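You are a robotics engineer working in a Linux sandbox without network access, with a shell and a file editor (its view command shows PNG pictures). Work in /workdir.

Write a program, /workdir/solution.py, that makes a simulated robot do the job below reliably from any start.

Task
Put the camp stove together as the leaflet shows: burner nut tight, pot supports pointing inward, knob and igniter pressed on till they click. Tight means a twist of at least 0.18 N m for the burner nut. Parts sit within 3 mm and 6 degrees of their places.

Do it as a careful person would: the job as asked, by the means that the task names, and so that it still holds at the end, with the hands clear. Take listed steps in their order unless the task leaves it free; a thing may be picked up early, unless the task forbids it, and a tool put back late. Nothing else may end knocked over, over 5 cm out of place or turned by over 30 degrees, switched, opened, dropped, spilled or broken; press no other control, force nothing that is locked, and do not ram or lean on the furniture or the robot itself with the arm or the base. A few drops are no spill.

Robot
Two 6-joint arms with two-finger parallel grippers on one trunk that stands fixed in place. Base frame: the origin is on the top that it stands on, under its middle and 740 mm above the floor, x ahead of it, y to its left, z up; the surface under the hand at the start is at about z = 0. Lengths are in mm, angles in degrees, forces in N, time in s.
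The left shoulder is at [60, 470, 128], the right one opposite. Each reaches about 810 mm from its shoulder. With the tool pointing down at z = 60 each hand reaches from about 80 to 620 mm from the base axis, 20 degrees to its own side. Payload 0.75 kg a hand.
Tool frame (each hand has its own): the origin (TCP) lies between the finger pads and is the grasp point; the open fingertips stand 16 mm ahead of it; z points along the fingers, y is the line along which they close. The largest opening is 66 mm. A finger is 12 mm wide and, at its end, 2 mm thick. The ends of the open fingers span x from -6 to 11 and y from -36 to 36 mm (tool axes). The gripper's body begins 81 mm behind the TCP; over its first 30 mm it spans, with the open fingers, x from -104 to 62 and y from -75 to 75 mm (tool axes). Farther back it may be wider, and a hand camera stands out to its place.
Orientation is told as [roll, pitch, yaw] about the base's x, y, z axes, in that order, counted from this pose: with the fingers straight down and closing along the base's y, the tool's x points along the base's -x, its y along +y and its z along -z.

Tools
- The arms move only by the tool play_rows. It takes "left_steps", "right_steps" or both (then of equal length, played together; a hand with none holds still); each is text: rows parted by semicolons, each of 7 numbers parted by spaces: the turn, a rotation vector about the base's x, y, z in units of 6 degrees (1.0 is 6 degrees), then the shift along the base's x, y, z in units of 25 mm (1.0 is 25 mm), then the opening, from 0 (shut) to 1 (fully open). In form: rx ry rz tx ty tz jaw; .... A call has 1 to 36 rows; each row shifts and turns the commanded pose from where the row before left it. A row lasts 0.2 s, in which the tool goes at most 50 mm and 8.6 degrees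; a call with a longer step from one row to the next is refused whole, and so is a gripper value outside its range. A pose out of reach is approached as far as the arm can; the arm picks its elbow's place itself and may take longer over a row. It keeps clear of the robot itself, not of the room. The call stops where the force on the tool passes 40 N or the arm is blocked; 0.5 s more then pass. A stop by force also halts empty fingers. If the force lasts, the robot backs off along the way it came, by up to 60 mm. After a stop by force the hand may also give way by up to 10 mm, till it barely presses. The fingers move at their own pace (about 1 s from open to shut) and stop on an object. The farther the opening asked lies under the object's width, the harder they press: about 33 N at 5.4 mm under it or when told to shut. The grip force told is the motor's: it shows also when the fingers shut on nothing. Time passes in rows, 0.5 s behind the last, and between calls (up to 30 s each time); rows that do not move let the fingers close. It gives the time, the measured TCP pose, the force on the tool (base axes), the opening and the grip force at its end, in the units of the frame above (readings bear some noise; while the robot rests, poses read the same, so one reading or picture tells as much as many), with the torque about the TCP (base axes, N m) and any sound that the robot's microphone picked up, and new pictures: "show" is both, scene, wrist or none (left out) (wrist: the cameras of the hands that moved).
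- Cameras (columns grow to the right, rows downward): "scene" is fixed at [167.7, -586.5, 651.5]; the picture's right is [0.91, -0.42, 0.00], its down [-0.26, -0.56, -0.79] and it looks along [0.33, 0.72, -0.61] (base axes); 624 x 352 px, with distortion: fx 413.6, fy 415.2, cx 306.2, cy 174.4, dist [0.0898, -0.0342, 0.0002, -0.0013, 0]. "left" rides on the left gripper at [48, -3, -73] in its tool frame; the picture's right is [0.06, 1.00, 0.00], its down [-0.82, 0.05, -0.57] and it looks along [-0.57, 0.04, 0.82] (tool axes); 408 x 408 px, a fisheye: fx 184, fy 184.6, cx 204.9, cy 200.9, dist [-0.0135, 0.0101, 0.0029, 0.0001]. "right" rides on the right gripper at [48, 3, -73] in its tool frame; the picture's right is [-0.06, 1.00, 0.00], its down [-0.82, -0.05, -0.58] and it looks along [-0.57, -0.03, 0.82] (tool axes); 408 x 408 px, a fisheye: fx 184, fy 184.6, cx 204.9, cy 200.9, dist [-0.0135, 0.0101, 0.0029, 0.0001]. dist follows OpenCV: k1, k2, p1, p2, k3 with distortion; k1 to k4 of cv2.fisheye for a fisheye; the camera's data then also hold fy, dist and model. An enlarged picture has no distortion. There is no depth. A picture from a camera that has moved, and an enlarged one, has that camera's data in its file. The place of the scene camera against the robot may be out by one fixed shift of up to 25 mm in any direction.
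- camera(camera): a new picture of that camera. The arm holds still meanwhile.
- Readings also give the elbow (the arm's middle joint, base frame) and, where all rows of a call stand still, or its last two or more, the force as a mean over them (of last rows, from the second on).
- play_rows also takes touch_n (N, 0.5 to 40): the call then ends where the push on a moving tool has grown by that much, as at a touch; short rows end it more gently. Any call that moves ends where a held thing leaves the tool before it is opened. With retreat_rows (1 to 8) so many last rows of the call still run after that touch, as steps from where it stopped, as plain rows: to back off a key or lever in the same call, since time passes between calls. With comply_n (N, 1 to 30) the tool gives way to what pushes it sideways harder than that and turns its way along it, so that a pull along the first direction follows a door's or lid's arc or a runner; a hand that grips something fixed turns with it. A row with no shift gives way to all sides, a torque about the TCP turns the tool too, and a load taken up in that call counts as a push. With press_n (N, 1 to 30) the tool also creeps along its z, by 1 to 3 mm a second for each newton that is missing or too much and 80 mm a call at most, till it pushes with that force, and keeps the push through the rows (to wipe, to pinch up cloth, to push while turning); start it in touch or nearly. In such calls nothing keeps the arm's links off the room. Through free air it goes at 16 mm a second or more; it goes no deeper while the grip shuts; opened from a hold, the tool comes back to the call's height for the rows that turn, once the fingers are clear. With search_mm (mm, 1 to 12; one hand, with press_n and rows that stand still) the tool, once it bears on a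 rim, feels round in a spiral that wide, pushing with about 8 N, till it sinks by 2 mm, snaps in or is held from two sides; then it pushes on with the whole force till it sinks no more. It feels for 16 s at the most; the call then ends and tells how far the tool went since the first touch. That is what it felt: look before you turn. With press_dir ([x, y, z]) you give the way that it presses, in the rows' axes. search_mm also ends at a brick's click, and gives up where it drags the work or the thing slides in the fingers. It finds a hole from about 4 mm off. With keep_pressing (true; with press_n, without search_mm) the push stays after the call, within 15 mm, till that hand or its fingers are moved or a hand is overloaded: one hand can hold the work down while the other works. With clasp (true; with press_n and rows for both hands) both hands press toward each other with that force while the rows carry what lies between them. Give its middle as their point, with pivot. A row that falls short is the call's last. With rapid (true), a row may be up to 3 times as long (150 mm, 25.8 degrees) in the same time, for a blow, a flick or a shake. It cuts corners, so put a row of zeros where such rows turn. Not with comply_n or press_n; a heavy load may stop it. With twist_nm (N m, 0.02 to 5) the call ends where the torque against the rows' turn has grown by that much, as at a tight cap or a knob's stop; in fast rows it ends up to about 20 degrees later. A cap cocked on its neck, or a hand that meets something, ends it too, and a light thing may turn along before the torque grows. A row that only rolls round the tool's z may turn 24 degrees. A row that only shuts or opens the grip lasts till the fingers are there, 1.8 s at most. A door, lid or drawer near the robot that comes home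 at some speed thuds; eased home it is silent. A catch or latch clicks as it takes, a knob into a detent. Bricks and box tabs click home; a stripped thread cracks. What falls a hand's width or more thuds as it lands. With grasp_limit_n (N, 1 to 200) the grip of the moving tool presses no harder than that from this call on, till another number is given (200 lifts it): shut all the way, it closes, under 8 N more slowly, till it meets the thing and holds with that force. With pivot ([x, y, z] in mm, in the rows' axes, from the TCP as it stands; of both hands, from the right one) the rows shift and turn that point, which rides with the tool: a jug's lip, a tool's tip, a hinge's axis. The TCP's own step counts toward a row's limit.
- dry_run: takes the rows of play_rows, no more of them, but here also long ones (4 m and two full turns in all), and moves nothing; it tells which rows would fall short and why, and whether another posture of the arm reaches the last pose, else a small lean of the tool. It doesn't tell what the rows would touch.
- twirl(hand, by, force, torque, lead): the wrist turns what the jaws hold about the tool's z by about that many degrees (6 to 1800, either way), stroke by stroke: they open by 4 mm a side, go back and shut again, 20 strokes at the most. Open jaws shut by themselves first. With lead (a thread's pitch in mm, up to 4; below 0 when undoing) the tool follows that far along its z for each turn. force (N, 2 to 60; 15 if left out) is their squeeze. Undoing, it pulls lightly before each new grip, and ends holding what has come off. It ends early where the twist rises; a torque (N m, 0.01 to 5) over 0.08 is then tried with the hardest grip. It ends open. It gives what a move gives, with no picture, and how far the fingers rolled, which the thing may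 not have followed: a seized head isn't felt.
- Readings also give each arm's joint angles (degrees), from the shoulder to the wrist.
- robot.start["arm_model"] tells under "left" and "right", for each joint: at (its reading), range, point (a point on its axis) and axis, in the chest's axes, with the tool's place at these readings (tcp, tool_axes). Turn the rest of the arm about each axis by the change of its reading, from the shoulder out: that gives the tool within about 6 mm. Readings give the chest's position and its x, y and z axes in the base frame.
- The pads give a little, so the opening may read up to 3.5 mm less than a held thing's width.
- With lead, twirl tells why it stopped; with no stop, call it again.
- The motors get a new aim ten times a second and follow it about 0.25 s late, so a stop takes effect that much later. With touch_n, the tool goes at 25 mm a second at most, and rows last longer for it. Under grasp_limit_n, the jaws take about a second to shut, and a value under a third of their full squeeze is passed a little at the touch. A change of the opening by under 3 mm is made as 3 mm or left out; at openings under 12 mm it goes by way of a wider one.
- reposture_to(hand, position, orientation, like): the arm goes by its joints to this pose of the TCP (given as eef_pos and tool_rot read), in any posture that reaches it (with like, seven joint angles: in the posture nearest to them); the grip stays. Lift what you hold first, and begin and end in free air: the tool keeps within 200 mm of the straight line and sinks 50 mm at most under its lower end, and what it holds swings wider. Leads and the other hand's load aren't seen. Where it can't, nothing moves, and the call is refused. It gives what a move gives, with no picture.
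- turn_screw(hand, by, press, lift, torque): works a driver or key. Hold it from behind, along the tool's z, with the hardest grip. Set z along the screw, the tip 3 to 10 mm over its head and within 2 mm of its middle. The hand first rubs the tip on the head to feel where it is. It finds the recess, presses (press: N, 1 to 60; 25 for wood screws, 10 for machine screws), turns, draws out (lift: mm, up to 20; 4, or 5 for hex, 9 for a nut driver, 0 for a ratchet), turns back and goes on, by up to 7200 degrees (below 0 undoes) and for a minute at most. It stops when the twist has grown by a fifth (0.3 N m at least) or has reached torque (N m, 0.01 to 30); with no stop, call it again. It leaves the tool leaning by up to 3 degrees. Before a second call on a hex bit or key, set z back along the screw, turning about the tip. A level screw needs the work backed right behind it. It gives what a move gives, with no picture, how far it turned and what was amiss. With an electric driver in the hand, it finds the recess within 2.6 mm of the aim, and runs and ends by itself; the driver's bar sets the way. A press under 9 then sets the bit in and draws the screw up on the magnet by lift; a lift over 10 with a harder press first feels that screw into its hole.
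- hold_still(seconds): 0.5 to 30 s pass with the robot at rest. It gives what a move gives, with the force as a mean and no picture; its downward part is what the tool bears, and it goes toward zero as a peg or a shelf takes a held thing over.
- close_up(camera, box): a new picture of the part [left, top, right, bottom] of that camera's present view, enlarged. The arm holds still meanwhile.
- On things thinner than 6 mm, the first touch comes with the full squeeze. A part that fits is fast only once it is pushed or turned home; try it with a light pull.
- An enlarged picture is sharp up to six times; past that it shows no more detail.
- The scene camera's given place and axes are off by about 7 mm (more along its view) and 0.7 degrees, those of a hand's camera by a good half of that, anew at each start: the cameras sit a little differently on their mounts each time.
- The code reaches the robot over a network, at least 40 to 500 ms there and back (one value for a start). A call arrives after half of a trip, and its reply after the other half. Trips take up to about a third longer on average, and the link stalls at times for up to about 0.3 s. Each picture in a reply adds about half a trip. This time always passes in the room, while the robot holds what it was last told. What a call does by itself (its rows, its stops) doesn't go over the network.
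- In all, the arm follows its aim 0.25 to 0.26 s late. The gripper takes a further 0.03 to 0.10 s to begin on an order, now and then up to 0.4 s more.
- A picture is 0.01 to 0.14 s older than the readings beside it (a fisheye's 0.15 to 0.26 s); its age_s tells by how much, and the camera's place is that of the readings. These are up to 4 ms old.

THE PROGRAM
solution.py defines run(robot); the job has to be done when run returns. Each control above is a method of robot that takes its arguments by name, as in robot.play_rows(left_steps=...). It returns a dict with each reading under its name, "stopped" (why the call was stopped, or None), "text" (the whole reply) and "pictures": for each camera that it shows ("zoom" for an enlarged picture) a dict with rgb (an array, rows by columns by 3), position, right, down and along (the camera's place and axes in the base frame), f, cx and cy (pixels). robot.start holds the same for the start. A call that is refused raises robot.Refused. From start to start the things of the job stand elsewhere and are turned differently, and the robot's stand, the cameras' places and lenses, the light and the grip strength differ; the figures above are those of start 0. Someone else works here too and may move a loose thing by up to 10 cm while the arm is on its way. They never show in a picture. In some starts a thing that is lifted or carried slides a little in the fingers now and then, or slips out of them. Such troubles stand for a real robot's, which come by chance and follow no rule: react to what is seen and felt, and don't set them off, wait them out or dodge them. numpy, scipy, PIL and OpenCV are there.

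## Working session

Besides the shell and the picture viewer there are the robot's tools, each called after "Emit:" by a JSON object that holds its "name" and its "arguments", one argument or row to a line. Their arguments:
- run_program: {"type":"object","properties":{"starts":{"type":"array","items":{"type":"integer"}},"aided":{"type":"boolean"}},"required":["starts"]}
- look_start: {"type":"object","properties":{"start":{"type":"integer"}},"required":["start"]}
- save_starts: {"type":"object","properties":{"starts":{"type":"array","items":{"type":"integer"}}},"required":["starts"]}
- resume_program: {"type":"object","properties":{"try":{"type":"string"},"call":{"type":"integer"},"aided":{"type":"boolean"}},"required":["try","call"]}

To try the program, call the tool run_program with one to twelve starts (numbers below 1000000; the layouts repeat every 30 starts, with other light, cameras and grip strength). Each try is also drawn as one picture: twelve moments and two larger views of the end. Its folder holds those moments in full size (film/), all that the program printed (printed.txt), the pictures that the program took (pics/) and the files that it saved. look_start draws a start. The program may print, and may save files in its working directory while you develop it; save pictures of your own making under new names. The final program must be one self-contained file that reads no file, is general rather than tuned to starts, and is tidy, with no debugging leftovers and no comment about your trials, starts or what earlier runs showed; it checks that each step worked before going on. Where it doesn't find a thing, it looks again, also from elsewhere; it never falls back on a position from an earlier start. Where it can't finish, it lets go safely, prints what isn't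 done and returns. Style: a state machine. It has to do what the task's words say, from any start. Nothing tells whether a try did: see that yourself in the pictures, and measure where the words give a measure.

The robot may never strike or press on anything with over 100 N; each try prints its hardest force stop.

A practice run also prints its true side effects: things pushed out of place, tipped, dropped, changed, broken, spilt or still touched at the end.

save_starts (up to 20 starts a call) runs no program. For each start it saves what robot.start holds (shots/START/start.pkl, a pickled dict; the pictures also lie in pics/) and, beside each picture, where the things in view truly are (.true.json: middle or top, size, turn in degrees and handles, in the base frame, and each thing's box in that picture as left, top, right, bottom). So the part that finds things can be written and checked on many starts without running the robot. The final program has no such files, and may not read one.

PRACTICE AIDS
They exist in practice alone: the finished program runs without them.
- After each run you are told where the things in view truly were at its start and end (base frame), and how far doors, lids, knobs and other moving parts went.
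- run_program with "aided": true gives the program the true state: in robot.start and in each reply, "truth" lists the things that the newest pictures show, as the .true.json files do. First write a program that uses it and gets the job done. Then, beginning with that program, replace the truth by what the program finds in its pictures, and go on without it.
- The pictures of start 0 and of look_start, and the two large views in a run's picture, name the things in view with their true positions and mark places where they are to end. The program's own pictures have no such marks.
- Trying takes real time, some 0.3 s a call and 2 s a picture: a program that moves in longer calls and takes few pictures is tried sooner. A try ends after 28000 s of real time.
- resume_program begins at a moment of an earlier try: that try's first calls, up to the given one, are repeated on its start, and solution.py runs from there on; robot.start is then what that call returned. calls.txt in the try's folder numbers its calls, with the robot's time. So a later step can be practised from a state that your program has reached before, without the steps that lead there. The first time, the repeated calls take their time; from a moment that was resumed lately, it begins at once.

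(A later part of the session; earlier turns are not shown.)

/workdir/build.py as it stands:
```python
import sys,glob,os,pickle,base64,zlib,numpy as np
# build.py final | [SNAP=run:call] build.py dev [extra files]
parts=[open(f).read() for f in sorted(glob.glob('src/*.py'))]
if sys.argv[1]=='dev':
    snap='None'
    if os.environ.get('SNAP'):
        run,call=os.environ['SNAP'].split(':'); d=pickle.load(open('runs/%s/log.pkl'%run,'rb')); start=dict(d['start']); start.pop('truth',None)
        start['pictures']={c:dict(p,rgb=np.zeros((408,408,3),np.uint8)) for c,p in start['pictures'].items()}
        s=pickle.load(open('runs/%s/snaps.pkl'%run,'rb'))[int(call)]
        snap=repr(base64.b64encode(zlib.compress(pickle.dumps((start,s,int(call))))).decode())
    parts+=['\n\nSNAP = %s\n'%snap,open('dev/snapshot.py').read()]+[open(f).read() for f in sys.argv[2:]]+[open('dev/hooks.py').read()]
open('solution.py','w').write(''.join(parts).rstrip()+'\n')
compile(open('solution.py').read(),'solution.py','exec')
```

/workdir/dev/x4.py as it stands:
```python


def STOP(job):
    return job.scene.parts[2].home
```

```bash
cd /workdir && cut -c1-150 runs/030_start94/say.txt | grep -v "see stove" | head -70; SNAP=028_start99:92 python3 build.py dev dev/x4.py
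```

```text
[525 916s] PLAN CLICK igniter seat left t0 [219. -43.  41.] q[ 61.   2.  76. -13.] c0.0 -> -
[525 916s] CLICK
[529 926s]     see igniter 0.84 121 at [218.9 -39.7   9.4] off [-0.3  0.1  0.   0.3 -0.2  0.6]
[532 930s]     see igniter 0.83 120 at [218.6 -40.    9.4] off [-0.2  0.2 -0.   0.2 -0.2 -0.2]
[533 932s]    jaw 0 F [ 1.  -2.7  2.4] tw 0.049 w 0.0
[535 934s]    settle [-0.3  0.6 -2.5]
[536 936s]    touch [ -30.2 -105.2   42.5] F [ 1.5 -5.3  2.5] tw -0.009 w 0.0
[537 938s]    press 6 [ -30.2 -105.1   42. ] F [ 2.4 -7.9 11.1] tw -0.009 w 0.0
[538 940s]    press 12 [ -30.2 -104.7   41.9] F [ 0.6 -4.7 15.6] tw 0.031 w 0.0
[539 942s]    <play_rows> None heard: snap
[539 942s]    press 17 [ -30.3 -104.7   41. ] F [-1.   2.9 17.1] tw 0.021 w 0.0
[541 946s] CHECK
[544 947s]     see igniter 0.81 116 at [218.6 -40.    7.8] off [-0.3  0.1 -0.   0.2  0.1 -1.6]
[544 947s] PLAN LIFT gas knob seat left t0 [445. 355.  20.] q[105.   2.  54.  -0.] c0.0 -> left t0 [261.   0.  41.] q[ 72.   2.  71. -37.] c0.0
[544 947s] GRIP
[546 952s]     see gas knob 0.82 101 at [442.3 356.8  -0.9] off [ 0.2 -0.1  0.   0.2  0.1 -0.9]
[548 955s]     see gas knob 0.84 103 at [441.9 356.6  -1. ] off [ 0.1 -0.   0.  -0.4 -0.2 -1. ]
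[549 958s]    settle [ 0.4 -0.  -0.3]
[550 960s]    jaw 0 F [-2.3  0.7  3.5] tw 0.010 w 28.6
[550 960s] LIFT
[551 960s]       truth red gas knob [443.0, 359.0, 30.0] -44.0 1
[552 962s]       truth red gas knob [443.0, 360.0, 132.0] -44.0 1
[553 964s]     see gas knob 0.74 55 at [439.6 357.6 121.1] off [ 0.  -0.2 -0.  -0.   0.6 -0. ]
[553 964s] APPROACH
[554 964s]       truth red gas knob [262.0, 4.0, 131.0] -58.0 0
[556 969s]     see gas knob 0.80 59 at [257.7   2.8 121.2] off [ 0. -0. -0.  0.  0.  0.]
[557 969s]       truth red gas knob [263.0, 2.0, 54.0] -57.0 0
[557 974s] ALIGN
[559 974s]     see gas knob 0.79 59 at [258.7   0.6  44.1] off [-0. -0.  0. -0. -0.  0.]
[559 974s] TAP
[560 974s]       truth red gas knob [263.0, 3.0, 48.0] -57.0 1
[560 978s]    settle [ 0.7 -0.1  0.1]
[561 978s]       truth red gas knob [263.0, 4.0, 40.0] -58.0 1
[561 980s]    touch [-0.1  0.1 -0.3  0.2  0.7  9.1] F [ 0.5 -2.7  2.6] tw 0.022 w 28.6
[561 980s] LOWER
[562 980s]       truth red gas knob [263.0, 3.0, 32.0] -58.0 1
[562 981s]    touch [-0.1 -0.  -0.3  0.9  0.6  1.4] F [ 0.6 -3.6  7.7] tw 0.001 w 28.6
[563 983s]    press 3 [-0.2 -0.1 -0.3  1.1  0.4  1.3] F [ 2.2 -6.4 13.4] tw 0.011 w 28.6
[564 983s]     see gas knob 0.78 58 at [258.5   1.5  22.3] off [ 0.   0.2  0.  -0.1  0.   0.1]
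[567 990s] PLAN CLICK gas knob seat left t0 [261.   0.  42.] q[ 72.   2.  71. -37.] c0.0 -> -
[567 990s] CLICK
[570 992s]     see gas knob 0.91 112 at [258.8   2.4  22.5] off [-0.4  0.1 -0.   0.4 -0.1  0.2]
[573 996s]     see gas knob 0.90 111 at [258.6   2.2  22.4] off [-0.4 -0.1  0.   0.6 -0.2  0. ]
[574 998s]    jaw 0 F [-1.3  1.   1.6] tw 0.021 w 0.0
[576 1000s]    settle [-0.1  0.3 -0.8]
[577 1002s]    touch [  27.5 -104.8   41.8] F [ 0.8 -1.3  2.5] tw 0.010 w 0.0
[578 1004s]    press 6 [  27.4 -105.    41.6] F [-1.  -0.3 11.5] tw 0.001 w 0.0
[579 1006s]    press 12 [  27.3 -105.    41.4] F [ 0.8 -1.5 17.5] tw -0.000 w 0.0
[580 1009s]    <play_rows> None heard: snap
[580 1009s]    press 17 [  27.  -104.6   40.5] F [-0.5  1.  20.7] tw 0.001 w 0.0
[582 1012s] CHECK
[585 1014s]     see gas knob 0.89 109 at [258.5   2.1  21.5] off [-0.2 -0.  -0.   0.1 -0.3 -0.8]
[585 1014s] CHECK
[588 1017s]     see burner nut 0.82 62 at [163.8  53.1  74.7] off [-0.5  0.4 -0.   0.1 -0.3 -2.3]
[588 1017s] CHECK
[591 1021s]     see pot support 0.86 106 at [103.2  50.8  26.1] off [ 0.4 -0.7 -0.1  0.7  0.7  1. ]
[591 1021s] CHECK
[595 1030s]     see pot support 0.80 99 at [165.8  -9.1  26.4] off [ 0.2 -1.8  0.2  2.3  0.4  0.9]
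[595 1030s] CHECK
[598 1035s]     see pot support 0.73 87 at [221.   55.5  23.4] off [ 0.3  1.4 -0.2 -2.9 -0.1 -1. ]
[598 1035s] CHECK
[602 1047s]     see pot support 0.85 103 at [161.8 111.9  24.3] off [-1.7  0.5  0.  -1.   0.2 -1.7]
[602 1047s] CHECK
[605 1051s]     see igniter 0.85 123 at [218.5 -39.8   8. ] off [-0.4  0.   0.   0.2 -0.2  0.3]
[605 1051s] FINISH
[606 1056s] !!! The stove is put together.
```

```bash
cd /workdir && cat t/ps_a.txt | tail -40 && wc -l src/*
```

```text
   finish igniter l t0 q4 0 q6 20 c0.0
   (2, np.float64(1.6), 25)
layout 9 [313.9 -10.6]
   pot support                              r t-15 q4 17 q6 112 c0.2 -> r t-15 q4 -2 q6 -168 c1.5 = 3.7
   RELAY igniter to [175.7 111.8]           r t110 q4 -4 q6 10 c0.0 -> r t110 q4 -17 q6 57 c0.1 = 0.5
   igniter                                  l t-45 q4 -48 q6 133 c0.8 -> l t-45 q4 36 q6 52 c0.5 = 1.3
   finish igniter r t0 q4 0 q6 26 c0.0
   (1, np.float64(3.7), 20)
layout 10 [301.  -56.2]
   pot support                              r t-15 q4 -12 q6 -42 c0.6 -> r t-15 q4 -5 q6 -159 c0.7 = 3.3
   RELAY igniter to [ 144.3 -168.2]         r t90 q4 0 q6 -102 c0.1 -> r t90 q4 0 q6 -71 c0.1 = 0.2
   igniter                                  r t-45 q4 -33 q6 146 c0.7 -> r t-45 q4 -33 q6 -47 c0.4 = 1.1
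   finish igniter r t0 q4 0 q6 35 c0.1
   (1, np.float64(3.3), 22)
layout 11 [330.   0.]
   pot support                              r t-15 q4 10 q6 148 c0.3 -> r t-15 q4 -4 q6 -163 c1.0 = 3.3
   RELAY igniter to [115.7  71.8]           r t90 q4 0 q6 7 c0.4 -> r t90 q4 0 q6 52 c0.0 = 0.4
   igniter                                  l t-45 q4 -54 q6 128 c0.8 -> l t-45 q4 39 q6 53 c0.5 = 1.3
   finish igniter r t0 q4 0 q6 31 c0.0
   (1, np.float64(3.3), 41)
layout 12 [431.6 -77. ]
   RELAY gas knob to [130.  60.]            r t0 q4 0 q6 48 c0.0 -> r t0 q4 0 q6 2 c0.0 = 0.0
   DRAG [-166.6   52. ] to [265. -25.] by stove base r t0 q4 0 q6 -22 c0.0 -> r t0 q4 0 q6 -3 c0.0 = 0.0
   RELAY igniter to [421.8 -14.3]           r t110 q4 -18 q6 64 c0.1 -> r t110 q4 3 q6 -11 c0.0 = 0.5
   igniter                                  l t-45 q4 -47 q6 99 c0.7 -> l t-45 q4 -34 q6 -47 c0.4 = 1.1
   finish igniter l t0 q4 0 q6 22 c0.0
   (3, np.float64(1.4), 24)
layout 13 [458.1 -14.9]
   DRAG [-103.1  -55.1] to [355. -70.] by stove base l t30 q4 -9 q6 18 c0.0 -> l t30 q4 0 q6 1 c0.0 = 0.9
   RELAY igniter to [115.7  88.2]           r t-90 q4 0 q6 5 c0.0 -> r t-90 q4 0 q6 -67 c0.1 = 0.1
   igniter                                  l t-45 q4 -25 q6 148 c0.6 -> l t-45 q4 -41 q6 -62 c0.5 = 1.1
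   finish igniter l t0 q4 0 q6 5 c0.0
   (2, np.float64(1.6), 20)
layout 14 [232.  101.7]
   DRAG [ -42.  -186.7] to [190. -85.] by stove base l t10 q4 8 q6 -49 c0.2 -> l t10 q4 8 q6 -57 c0.1 = 0.5
   RELAY igniter to [315.7   8.3]           r t90 q4 0 q6 32 c0.0 -> r t90 q4 0 q6 89 c0.1 = 0.1
   igniter                                  r t-45 q4 42 q6 -113 c0.7 -> r t-45 q4 -67 q6 -55 c0.8 = 1.5
   finish igniter r t0 q4 0 q6 79 c0.1
   RELAY gas knob to [330.   0.]            l t0 q4 0 q6 2 c0.0 -> l t0 q4 0 q6 0 c0.0 = 0.0
   (3, np.float64(2.7), 22)
   135 src/10_geometry.py
   339 src/20_shapes.py
   276 src/30_vision.py
   261 src/40_arm.py
   267 src/50_scene.py
   388 src/60_planner.py
   474 src/70_job.py
  2140 total
```

```bash
cd /workdir && cat src/10_geometry.py src/20_shapes.py
```

```text
"""Puts a camp stove together with two arms, guided by the hand cameras.

Lengths are in mm and angles in degrees. A pose is a 4 x 4 matrix in the robot's
base frame unless its name says otherwise.
"""
from dataclasses import dataclass, replace
from enum import Enum, IntEnum, auto
from functools import cache, cached_property
from itertools import pairwise

import cv2
import numpy as np
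from scipy.ndimage import map_coordinates
from scipy.optimize import least_squares
from scipy.spatial.transform import Rotation


class Trouble(Exception):
    """A step did not work out."""


# ---------------------------------------------------------------- geometry

def shift(x=0.0, y=0.0, z=0.0):
    pose = np.eye(4)
    pose[:3, 3] = x, y, z
    return pose


def about_y(angle):
    c, s = np.cos(np.radians(angle)), np.sin(np.radians(angle))
    return np.array([[c, 0, s, 0], [0, 1, 0, 0], [-s, 0, c, 0], [0, 0, 0, 1]])


def about_z(angle):
    c, s = np.cos(np.radians(angle)), np.sin(np.radians(angle))
    return np.array([[c, -s, 0, 0], [s, c, 0, 0], [0, 0, 1, 0], [0, 0, 0, 1]])


def from_vector(vector):
    """The pose of a rotation vector and a shift, given as six numbers."""
    pose = shift(*vector[3:])
    pose[:3, :3] = Rotation.from_rotvec(np.radians(vector[:3])).as_matrix()
    return pose


def to_vector(pose):
    return np.r_[np.degrees(Rotation.from_matrix(pose[:3, :3]).as_rotvec()), pose[:3, 3]]


def inverse(pose):
    result = np.eye(4)
    result[:3, :3] = pose[:3, :3].T
    result[:3, 3] = -pose[:3, :3].T @ pose[:3, 3]
    return result


def carry(pose, points):
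    """Points of the pose's own frame, told in the frame that the pose is given in."""
    return np.asarray(points, float) @ pose[:3, :3].T + pose[:3, 3]


def origin(pose):
    return pose[:3, 3]


def length(vectors):
    return np.linalg.norm(vectors, axis=-1)


def unit(vectors):
    return vectors / np.maximum(length(vectors), 1e-9)[..., None]


def bearing(vector):
    return np.degrees(np.arctan2(vector[1], vector[0]))


def wrap(angle):
    return (angle + 180) % 360 - 180


def lean(pose):
    """How far the pose's z axis is from upright."""
    return np.degrees(np.arccos(np.clip(pose[2, 2], -1, 1)))


def angle_between(poses, pose):
    """How far each of the poses is turned against one pose."""
    return np.degrees(np.arccos(np.clip(((poses[..., :3, :3] * pose[:3, :3]).sum((-1, -2)) - 1) / 2, -1, 1)))


def turned_about(point, rotation, pose):
    """The pose, turned by a rotation vector about a point."""
    return from_vector(np.r_[rotation, point]) @ shift(*-np.asarray(point)) @ pose


def standing(x, y, yaw=0.0, z=0.0):
    return shift(x, y, z) @ about_z(yaw)


def pointing_down(yaw, tilt=0.0):
    """A tool whose camera looks toward yaw and whose fingers are raised that way by tilt."""
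    return about_z(yaw) @ about_y(180 - tilt)


# -------------------------------------------------------------- kinematics

UPPER_ARM, ELBOW_SET, FOREARM, HAND = 300.0, 60.0, 300.0, 200.0
# Narrower than the joints' ranges: a stretched arm or a straight wrist moves badly.
JOINT_LOW = np.array([-170.0, -95.0, 33.0, -150.0, 12.0, -172.0])
JOINT_HIGH = np.array([170.0, 68.0, 160.0, 150.0, 121.0, 172.0])


def forward(shoulder, q):
    return (shift(*shoulder) @ about_z(q[0]) @ about_y(q[1]) @ shift(ELBOW_SET, 0, UPPER_ARM)
            @ about_y(q[2]) @ shift(z=FOREARM)
            @ about_z(q[3]) @ about_y(q[4]) @ about_z(q[5]) @ shift(z=HAND))


def backward(shoulder, poses):
    """The joint angles of one or many tool poses, elbow up; the arm is straight if it is too far."""
    x, y, z = np.moveaxis(poses[..., :3, 3] - HAND * poses[..., :3, 2] - shoulder, -1, 0)
    upper, kink = np.hypot(UPPER_ARM, ELBOW_SET), np.arctan2(ELBOW_SET, UPPER_ARM)
    bend = np.arccos(np.clip((x * x + y * y + z * z - upper ** 2 - FOREARM ** 2) / (2 * upper * FOREARM), -1, 1))
    turn = np.arctan2(y, x)
    rise = np.arctan2(np.hypot(x, y), z) - np.arctan2(FOREARM * np.sin(bend), upper + FOREARM * np.cos(bend))
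    side = np.stack([-np.sin(turn), np.cos(turn), 0 * turn], -1)
    along = np.stack([np.cos(turn) * np.sin(rise + bend), np.sin(turn) * np.sin(rise + bend), np.cos(rise + bend)], -1)
    hand = np.stack([np.cross(side, along), side, along], -2) @ poses[..., :3, :3]
    return np.degrees(np.stack([turn, rise - kink, bend + kink, np.arctan2(hand[..., 1, 2], hand[..., 0, 2]),
                                np.arccos(np.clip(hand[..., 2, 2], -1, 1)),
                                np.arctan2(hand[..., 2, 1], -hand[..., 2, 0])], -1))


# ------------------------------------------------------------ solids and edges

@dataclass(frozen=True)
class Solid:
    """A box between two corners in its pose's frame, or the upright cylinder within that box."""
    low: np.ndarray
    high: np.ndarray
    round: bool
    pose: np.ndarray

    def moved(self, pose):
        return replace(self, pose=pose @ self.pose)

    def distance(self, points):
        points = carry(inverse(self.pose), points)
        gaps = np.maximum(self.low - points, points - self.high)
        if self.round:
            gaps = np.stack([length(points[..., :2]) - self.high[0], gaps[..., 2]], -1)
        return length(np.maximum(gaps, 0)) + np.minimum(gaps.max(-1), 0)

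    def hides(self, points, eye, margin):
        """Which points the solid, grown by the margin, hides from the eye."""
        points, eye = carry(inverse(self.pose), points), carry(inverse(self.pose), eye)
        ray = np.where(np.abs(eye - points) < 1e-6, 1e-6, eye - points)
        enter, leave = np.sort([(self.low - margin - points) / ray, (self.high + margin - points) / ray], axis=0)
        enter, leave = np.maximum(enter.max(1), 0), np.minimum(leave.min(1), 1)
        if not self.round:
            return enter < leave
        nearest = np.clip(-(points * ray)[:, :2].sum(1) / (ray[:, :2] ** 2).sum(1), enter, leave)
        return (enter < leave) & (length((points + nearest[:, None] * ray)[:, :2]) < self.high[0] + margin)


def box(low, high):
    return Solid(np.array(low, float), np.array(high, float), False, np.eye(4))


def cylinder(radius, low, high, x=0.0, y=0.0):
    return Solid(np.array([-radius, -radius, low]), np.array([radius, radius, high]), True, shift(x, y))


def footprint(solids, height):
    """Gives a function that tells how far points of the table lie outside the solids' cut at this height."""
    return lambda points: np.min([solid.distance(points + (0, 0, height)) for solid in solids], axis=0)


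def unhidden(points, eye, solids, margin):
    seen = np.ones(len(points), bool)
    for solid in solids:
        seen &= ~solid.hides(points, eye, margin)
    return seen


# What an edge's inner side has more of than its outer side, as red, green, blue.
ANY, WHITER, GREENER = np.zeros(3), np.array([0.4, 0.4, 0.8]), np.array([-1.2, 1.0, 0.2])
DARKER, YELLOWER, BLUER = np.full(3, -0.6), np.array([0.9, 0.4, 0]), np.array([-0.8, 0, 1.3])


def edge_line(start, end, count, inward=(0, 0, 0), contrast=ANY):
    """Edge samples, one to a row: place, direction, inner side and contrast."""
    start, end = np.array(start, float), np.array(end, float)
    along = 0.1 + 0.8 * (np.arange(count) + 0.5) / count
    return np.c_[start + along[:, None] * (end - start),
                 np.tile(np.r_[unit(end - start), unit(np.array(inward, float)), contrast], (count, 1))]


def edge_arc(centre, radius, count, contrast=ANY, first=0.0, last=360.0):
    angle = np.radians(np.linspace(first, last, count, endpoint=False))
    out = np.c_[np.cos(angle), np.sin(angle), 0 * angle]
    return np.c_[centre + radius * out, np.cross([0, 0, 1], out), -out, np.tile(contrast, (count, 1))]


def edge_rectangle(half_x, half_y, counts, contrast):
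    edges = []
    for s in (1, -1):
        edges.append(edge_line((-half_x, s * half_y, 0), (half_x, s * half_y, 0), counts[0], (0, -s, 0), contrast))
        edges.append(edge_line((s * half_x, -half_y, 0), (s * half_x, half_y, 0), counts[1], (-s, 0, 0), contrast))
    return np.vstack(edges)


def carry_edges(pose, edges):
    turn = pose[:3, :3].T
    return np.c_[carry(pose, edges[:, :3]), edges[:, 3:6] @ turn, edges[:, 6:9] @ turn, edges[:, 9:]]


# ---------------------------------------------------------------- the hand

# The fingertips' middle and end in the tool frame, and the widest opening.
TIP_X, TIP_Z, OPENING = 3.5, 16.0, 66.0
FINGERTIPS = shift(TIP_X, 0, TIP_Z)


def finger_corners(width, side):
    """A finger's outline as its camera sees it, from its back over the tip to its far edge."""
    corners = np.array([(8.76, 10.8, -4), (4.97, 1.38, TIP_Z), (4.97, -0.07, TIP_Z),
                        (-4.96, -0.07, TIP_Z), (-12, 1.87, -4)])
    return (corners + (TIP_X, width / 2, 0)) * (1, side, 1)


def finger_edges(width):
    edges = []
    for side in (1, -1):
        back, outer, near, far, flank = finger_corners(width, side)
        edges += [edge_line(back, outer, 12, (0, 0, -1), DARKER), edge_line(outer, near, 2, (0, 0, -1), DARKER),
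                  edge_line(near, far, 12, (0, side, 0), DARKER), edge_line(far, flank, 12, (0, side, 0), DARKER)]
    return np.vstack(edges)


def behind_fingers(points, eye, width, margin=0.012):
    """Which points, given in the tool frame, lie in line with a finger as seen from the eye."""
    rays = unit(points - eye)
    hidden = np.zeros(len(points), bool)
    for side in (1, -1):
        corners = finger_corners(width, side) - eye
        normals = unit(np.cross(corners[:-1], corners[1:]))
        normals *= np.sign(normals @ (corners[0] + corners[-1]))[:, None]
        hidden |= (rays @ normals.T > -margin).all(-1)
    return hidden


@cache
def hand_balls(width):
    """Balls that cover the hand at an opening: their middles in the tool frame, and their radii."""
    balls = []
    for back in (0, 5, 10, 16, 23, 31, 40, 50, 61):
        balls += [(x, side * (width / 2 + out), TIP_Z - back, 0.6 + 0.09 * back)
                  for x in np.linspace(-1.5 - 0.385 * back, 8.5 + 0.35 * back, 3)
                  for out in (0, min(2 + 0.46 * back, 26)) for side in (1, -1)]
    balls += [(x, y, z, 8) for x, z in ((-18, -68), (2, -68), (22, -68), (-18, -95), (22, -95))
              for y in np.linspace(-74, 74, 11)]
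    balls += [(x, y, z, 6) for x in (44, 62) for y in (-8, 8) for z in (-70, -91)]
    balls += [(x, y, z, 8) for x in np.linspace(-33, -111, 6) for y in (-21, 0, 21) for z in (-92, -133)]
    balls += [(0, 0, z, 45) for z in (-130, -165, -200)]
    balls = np.array(balls)
    return balls[:, :3], balls[:, 3]


def span(shape, held):
    """How wide a thing is between the pads, given its pose in the tool frame."""
    return shape.height if abs(held[1, 2]) > 0.7 else shape.width


def opening_for(shape, grip):
    return min(OPENING, span(shape, grip.held) + (12 if shape.slim else 17))


@dataclass(frozen=True, eq=False)
class Grip:
    """A way to hold a thing."""
    held: np.ndarray    # the thing's pose in the tool frame
    tilt: float         # between the fingers and the thing's axis
    cost: float


def grip_down_to(height, tilt, yaw=0.0, cost=0.0, x=TIP_X):
    """The grip whose fingertips reach down to this height, with the thing's z axis at the tool's x."""
    inset = 5.0
    height += inset * (abs(np.cos(np.radians(tilt))) + abs(np.sin(np.radians(tilt))))
    return Grip(inverse(shift(z=height) @ pointing_down(yaw, tilt) @ shift(-x, 0, inset - TIP_Z)), tilt, cost)


def grip_by_ends(middle, depth, roll, cost):
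    """The grip that closes along a thing's axis, its fingertips reaching past the axis by depth."""
    return Grip(inverse(shift(z=middle) @ about_y(90) @ about_z(roll) @ shift(-TIP_X, 0, depth - TIP_Z)), 90, cost)


def poking(height, tilt):
    """The tool's pose in a thing's frame when the shut fingertips bear on its top, flat or with a corner."""
    return shift(z=height) @ pointing_down(0, tilt) @ shift(-TIP_X - 4 * np.sign(tilt), 0, -TIP_Z)


# --------------------------------------------------------------- the things

class Colour(IntEnum):
    WOOD = 0
    DARK = 1
    GREY = 2
    BRASS = 3
    COPPER = 4
    RED = 5
    GREEN = 6
    HIDDEN = 7


ANY_SPIN = np.array([about_z(angle) for angle in range(0, 360, 10)])
# The tilts of the grips and what each costs: for an upright part, and for one that lies on its side.
TILTS = {0: 0.0, 10: 0.15, 20: 0.4, 30: 0.9, 40: 1.8, -15: 0.8}
SIDE_TILTS = {-45: 0.0, -40: 0.3, -90: 0.0, 90: 0.0, -70: 0.4, 110: 0.4, -110: 0.8, 70: 0.8, 130: 1.5}


class Turned:
    """A round part. Its frame has the origin at the middle of its foot and z along its axis."""
    spins = ANY_SPIN    # the turns about its axis at which a grip may be made
    least_share = 0.5   # of its edges must be found for it to count as seen

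    def __init__(self, name, cylinders, circles, paint, bite):
        """Takes its cylinders (radius, from z, to z), the circles that show as edges (radius, z), the
        colours that show on circles (colour, radius, z), and how far below its top the fingertips reach."""
        self.name, self.cylinders, self.circles, self.paint, self.bite = name, cylinders, circles, paint, bite
        self.solids = [cylinder(*sizes) for sizes in cylinders]
        self.radius = max(radius for radius, _, _ in cylinders)
        self.height = max(high for _, _, high in cylinders)
        self.width = 2 * self.radius
        self.colour = paint[0][0]
        self.landmarks = np.vstack([edge_arc((0, 0, z), self.radius, 8)[:, :3] for z in (0, self.height)])
        # A slim part always lies on its side, a flat one never, and the others may after a fall.
        self.slim, self.flat = self.height > self.width, self.height < self.width / 3
        self.side_paint = paint if self.slim else [(self.colour, self.radius, self.height / 5)]
        self.grips, self.side_grips = ([grip_down_to(self.height - bite, tilt, cost=cost)
                                        for tilt, cost in tilts.items()] for tilts in (TILTS, SIDE_TILTS))
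        self.side_grips += [grip_by_ends(self.height / 2, self.radius - 5, roll, 4.0) for roll in (90, -90)]

    def edges(self, eye):
        """The edges that are seen from the eye, in the thing's frame."""
        edges = [edge_arc((0, 0, z), radius, int(14 + 2 * radius)) for radius, z in self.circles]
        for radius, low, high in self.cylinders:
            spread = np.degrees(np.arccos(min(1.0, radius / max(length(eye[:2]), 1e-6))))
            if spread > 30:
                for side in (1, -1):
                    x, y, _ = carry(about_z(bearing(eye) + side * spread), (radius, 0, 0))
                    edges.append(edge_line((x, y, low), (x, y, high), int(2 + (high - low) / 2.5)))
        edges = np.vstack(edges)
        return edges[unhidden(edges[:, :3], eye, self.solids, -0.15)]


def rests(shape, lying, step=30):
    """A part's poses on the table over the origin: upright, or on its side at each step of yaw."""
    on_side = shift(z=shape.radius) @ about_y(90) @ shift(z=-shape.height / 2)
    return [about_z(yaw) @ on_side for yaw in range(0, 360, step)] if lying else [np.eye(4)]


class Support:
    """A pot support. Its frame has the origin under its leg and its arm along -x."""
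    name, width, radius, height, bite, slim = "pot support", 5.0, 30.0, 74.0, 48.0, False
    spins, least_share = np.eye(4)[None], 0.5
    solids = [box((-7, -2.5, 0), (7, 2.5, 72)), box((-30, -2.5, 58), (10, 2.5, 72))]
    landmarks = np.array([(7, 0, 0), (-7, 0, 0), (10, 0, 74), (-30, 0, 74)], float)
    # Held low, it does not swing in the pads. The camera sees the foot only from the side without the arm.
    grips = [grip_down_to(26, tilt, yaw, cost)
             for tilt, yaw, cost in ((0, 180, 0), (15, 180, 1.5), (-15, 180, 2), (0, 0, 4), (15, 0, 4.5))]

    def edges(self, eye):
        ridge = [(9.85, 73.9)] + [(10 - 4 * k, 74 - 1.2 * (k % 2)) for k in range(1, 10)] + [(-29.85, 73.9)]
        # From afar its top mirrors the bright ceiling; in the hand, whatever is near.
        contrast, across, along = (BLUER, 2, 3) if length(eye - (0, 0, 74)) > 85 else (ANY, 5, 1)
        edges = [edge_line((x, -2, z), (x, 2, z), across) for x, z in ridge[1:-1]]
        edges += [edge_line((x, -2.2, z), (x, 2.2, z), 8, (-x, 0, 0), contrast) for x, z in (ridge[0], ridge[-1])]
        edges.append(edge_line((7, -2.2, 0), (7, 2.2, 0), 8))
        for y in (2.45, -2.45):
            edges += [edge_line((a[0], y, a[1]), (b[0], y, b[1]), along, (0, -y, 0), contrast)
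                      for a, b in pairwise(ridge)]
            edges += [edge_line((7, y, 0), (7, y, 50), 16), edge_line((10, y, 66), (10, y, 74), 2)]
        edges = np.vstack(edges)
        return edges[unhidden(edges[:, :3], eye, self.solids, -0.3)]


class Stove:
    """The stove's base. Its frame has the origin under the burner post and the control tab along -y."""
    name, width, bite, slim = "stove base", 9.0, 25.0, False
    spins, least_share = ANY_SPIN, 0.7      # its sockets alone would also fit a quarter turn off
    radius, top, tab_side, tab_end, post_top = 80.0, 20.5, 52.0, 126.0, 85.0
    stem, hole = (28.0, -104.0, 34.0), (-30.0, -104.0, 20.5)
    sockets = [about_z(45 + 90 * k) @ shift(60, 0, 39) for k in range(4)]
    solids = ([cylinder(radius, 0, top), box((-tab_side, -tab_end, 0), (tab_side, 0, top)),
               cylinder(4.5, top, post_top), cylinder(3, top, stem[2], *stem[:2])]
              + [box((-12, -7, -18), (12, 7, 0)).moved(socket) for socket in sockets])
    landmarks = np.vstack([edge_arc((0, 0, top), radius, 16)[:, :3],
                           [(x, -y, 20) for x in (-52, 0, 52, 64) for y in (90, 126)]])
    grips = [grip_down_to(height, tilt, cost=cost + extra)
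             for height, extra in ((60, 0), (77, 2)) for tilt, cost in TILTS.items()]

    def edges(self, eye):
        side, end, top = self.tab_side, self.tab_end, self.top
        rim = np.vstack([edge_arc((0, 0, 16.8), self.radius, 50, GREENER, -45, 225),
                         edge_line((-side, -end, top), (side, -end, top), 18, (0, 1, 0), GREENER)]
                        + [edge_line((x, -66, top), (x, -end, top), 12, (-x, 0, 0), GREENER) for x in (side, -side)])
        socket = np.vstack([edge_rectangle(12, 7, (7, 4), WHITER), edge_rectangle(7.35, 2.8, (5, 2), -WHITER)])
        return np.vstack([rim, edge_arc(self.hole, 6.1, 14, DARKER), edge_arc(self.stem, 2.05, 6, YELLOWER),
                          edge_arc((0, 0, self.post_top), 3.05, 8, YELLOWER)]
                         + [carry_edges(place, socket) for place in self.sockets])


class Block:
    """The wooden block that the supports stand in. Its frame has the origin under their middle."""
    name = "wooden block"
    solids = [box((-75, -57.5, 0), (75, 122.5, 20))]
    slots = [standing(x, y, 0 if x > 0 else 180, 6) for x in (44, -44) for y in (32.5, -32.5)]
    hole = (0, 92, 20)


class Leaflet:
    """The leaflet's stand. Its frame has the origin under the middle of its front edge and x to its back."""
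    name = "leaflet"
    solids = [box((0, -210, -9), (193, 210, 4)), box((-4, -215, 0), (30, 215, 310)).moved(about_y(30))]


COLLAR = Turned("air collar", [(12, 0, 18)], [(11.65, 18), (6.17, 18), (12, 0.2), (6.17, 0)],
                [(Colour.BRASS, 9, 18)], 13)
GUARD = Turned("wind guard", [(29, 0, 13)], [(29, 13), (27.4, 13), (29, 0)], [(Colour.GREY, 18, 13)], 10)
HEAD = Turned("burner head", [(19, 0, 23)], [(18.7, 23), (6.2, 23), (19, 0.2), (6.2, 0)],
              [(Colour.COPPER, 13, 23)], 10)
DISC = Turned("flame disc", [(23, 0, 9)], [(22.75, 9), (6.17, 9), (23, 0.2)], [(Colour.DARK, 15, 9)], 7.5)
NUT = Turned("burner nut", [(13, 0, 12)], [(12.65, 12), (5.55, 12), (13, 0.2), (5.55, 0)],
             [(Colour.BRASS, 9, 12)], 10)
KNOB = Turned("gas knob", [(15, 0, 17), (13, 17, 19)], [(13, 19), (15, 17), (15, 0)], [(Colour.RED, 9, 19)], 15)
IGNITER = Turned("igniter", [(6, 1.5, 14), (10, 14, 27), (7, 27, 32), (6, 32, 33)],
                 [(4.5, 0), (6, 1.5), (10, 14), (10, 27), (7, 27), (7, 32), (6, 33)],
                 [(Colour.DARK, 10, 20), (Colour.DARK, 6, 6), (Colour.COPPER, 7, 30)], 16.5)
SUPPORT, STOVE, BLOCK, LEAFLET = Support(), Stove(), Block(), Leaflet()
SPIN_GRIP = grip_down_to(3.8, 0, x=0.0)     # holds the nut on the wrist's axis
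PULL_GRIP = grip_down_to(5.5, 0)            # holds it with the pads' whole width, well clear of the disc

TABLE = box((-70, -900, -50), (900, 900, 0))
ROBOT = [cylinder(50, 0, 55), cylinder(33, 55, 105), cylinder(22, 105, 600, -8),
         cylinder(105, 0, 25, 55, 470), cylinder(105, 0, 25, 55, -470),
         cylinder(70, 25, 170, 60, 470), cylinder(70, 25, 170, 60, -470)]


@dataclass(frozen=True, eq=False)
class Seat:
    """Where a part belongs."""
    pose: np.ndarray    # in the stove's frame
    entry: float        # how far above it the part first meets the stove
    perch: float = 0.0  # how far above it the part rests till it is screwed or clicked home
    clicks: bool = False


def post_seat(height, perch=0.0):
    return Seat(shift(z=height), STOVE.post_top - height, perch)


SOCKET_SEATS = [Seat(socket @ shift(z=-15), 15) for socket in STOVE.sockets]

# The leaflet's steps: each part and the seats that it may take.
STEPS = ([(COLLAR, [post_seat(22)]), (GUARD, [post_seat(40)]), (HEAD, [post_seat(43)]), (DISC, [post_seat(66)]),
          (NUT, [post_seat(75, 6.4)])] + 4 * [(SUPPORT, SOCKET_SEATS)]
         + [(IGNITER, [Seat(shift(*STOVE.hole[:2], 7.5), 13, 1.1, clicks=True)]),
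            (KNOB, [Seat(shift(*STOVE.stem[:2], 21), 13, 1.0, clicks=True)])])
```

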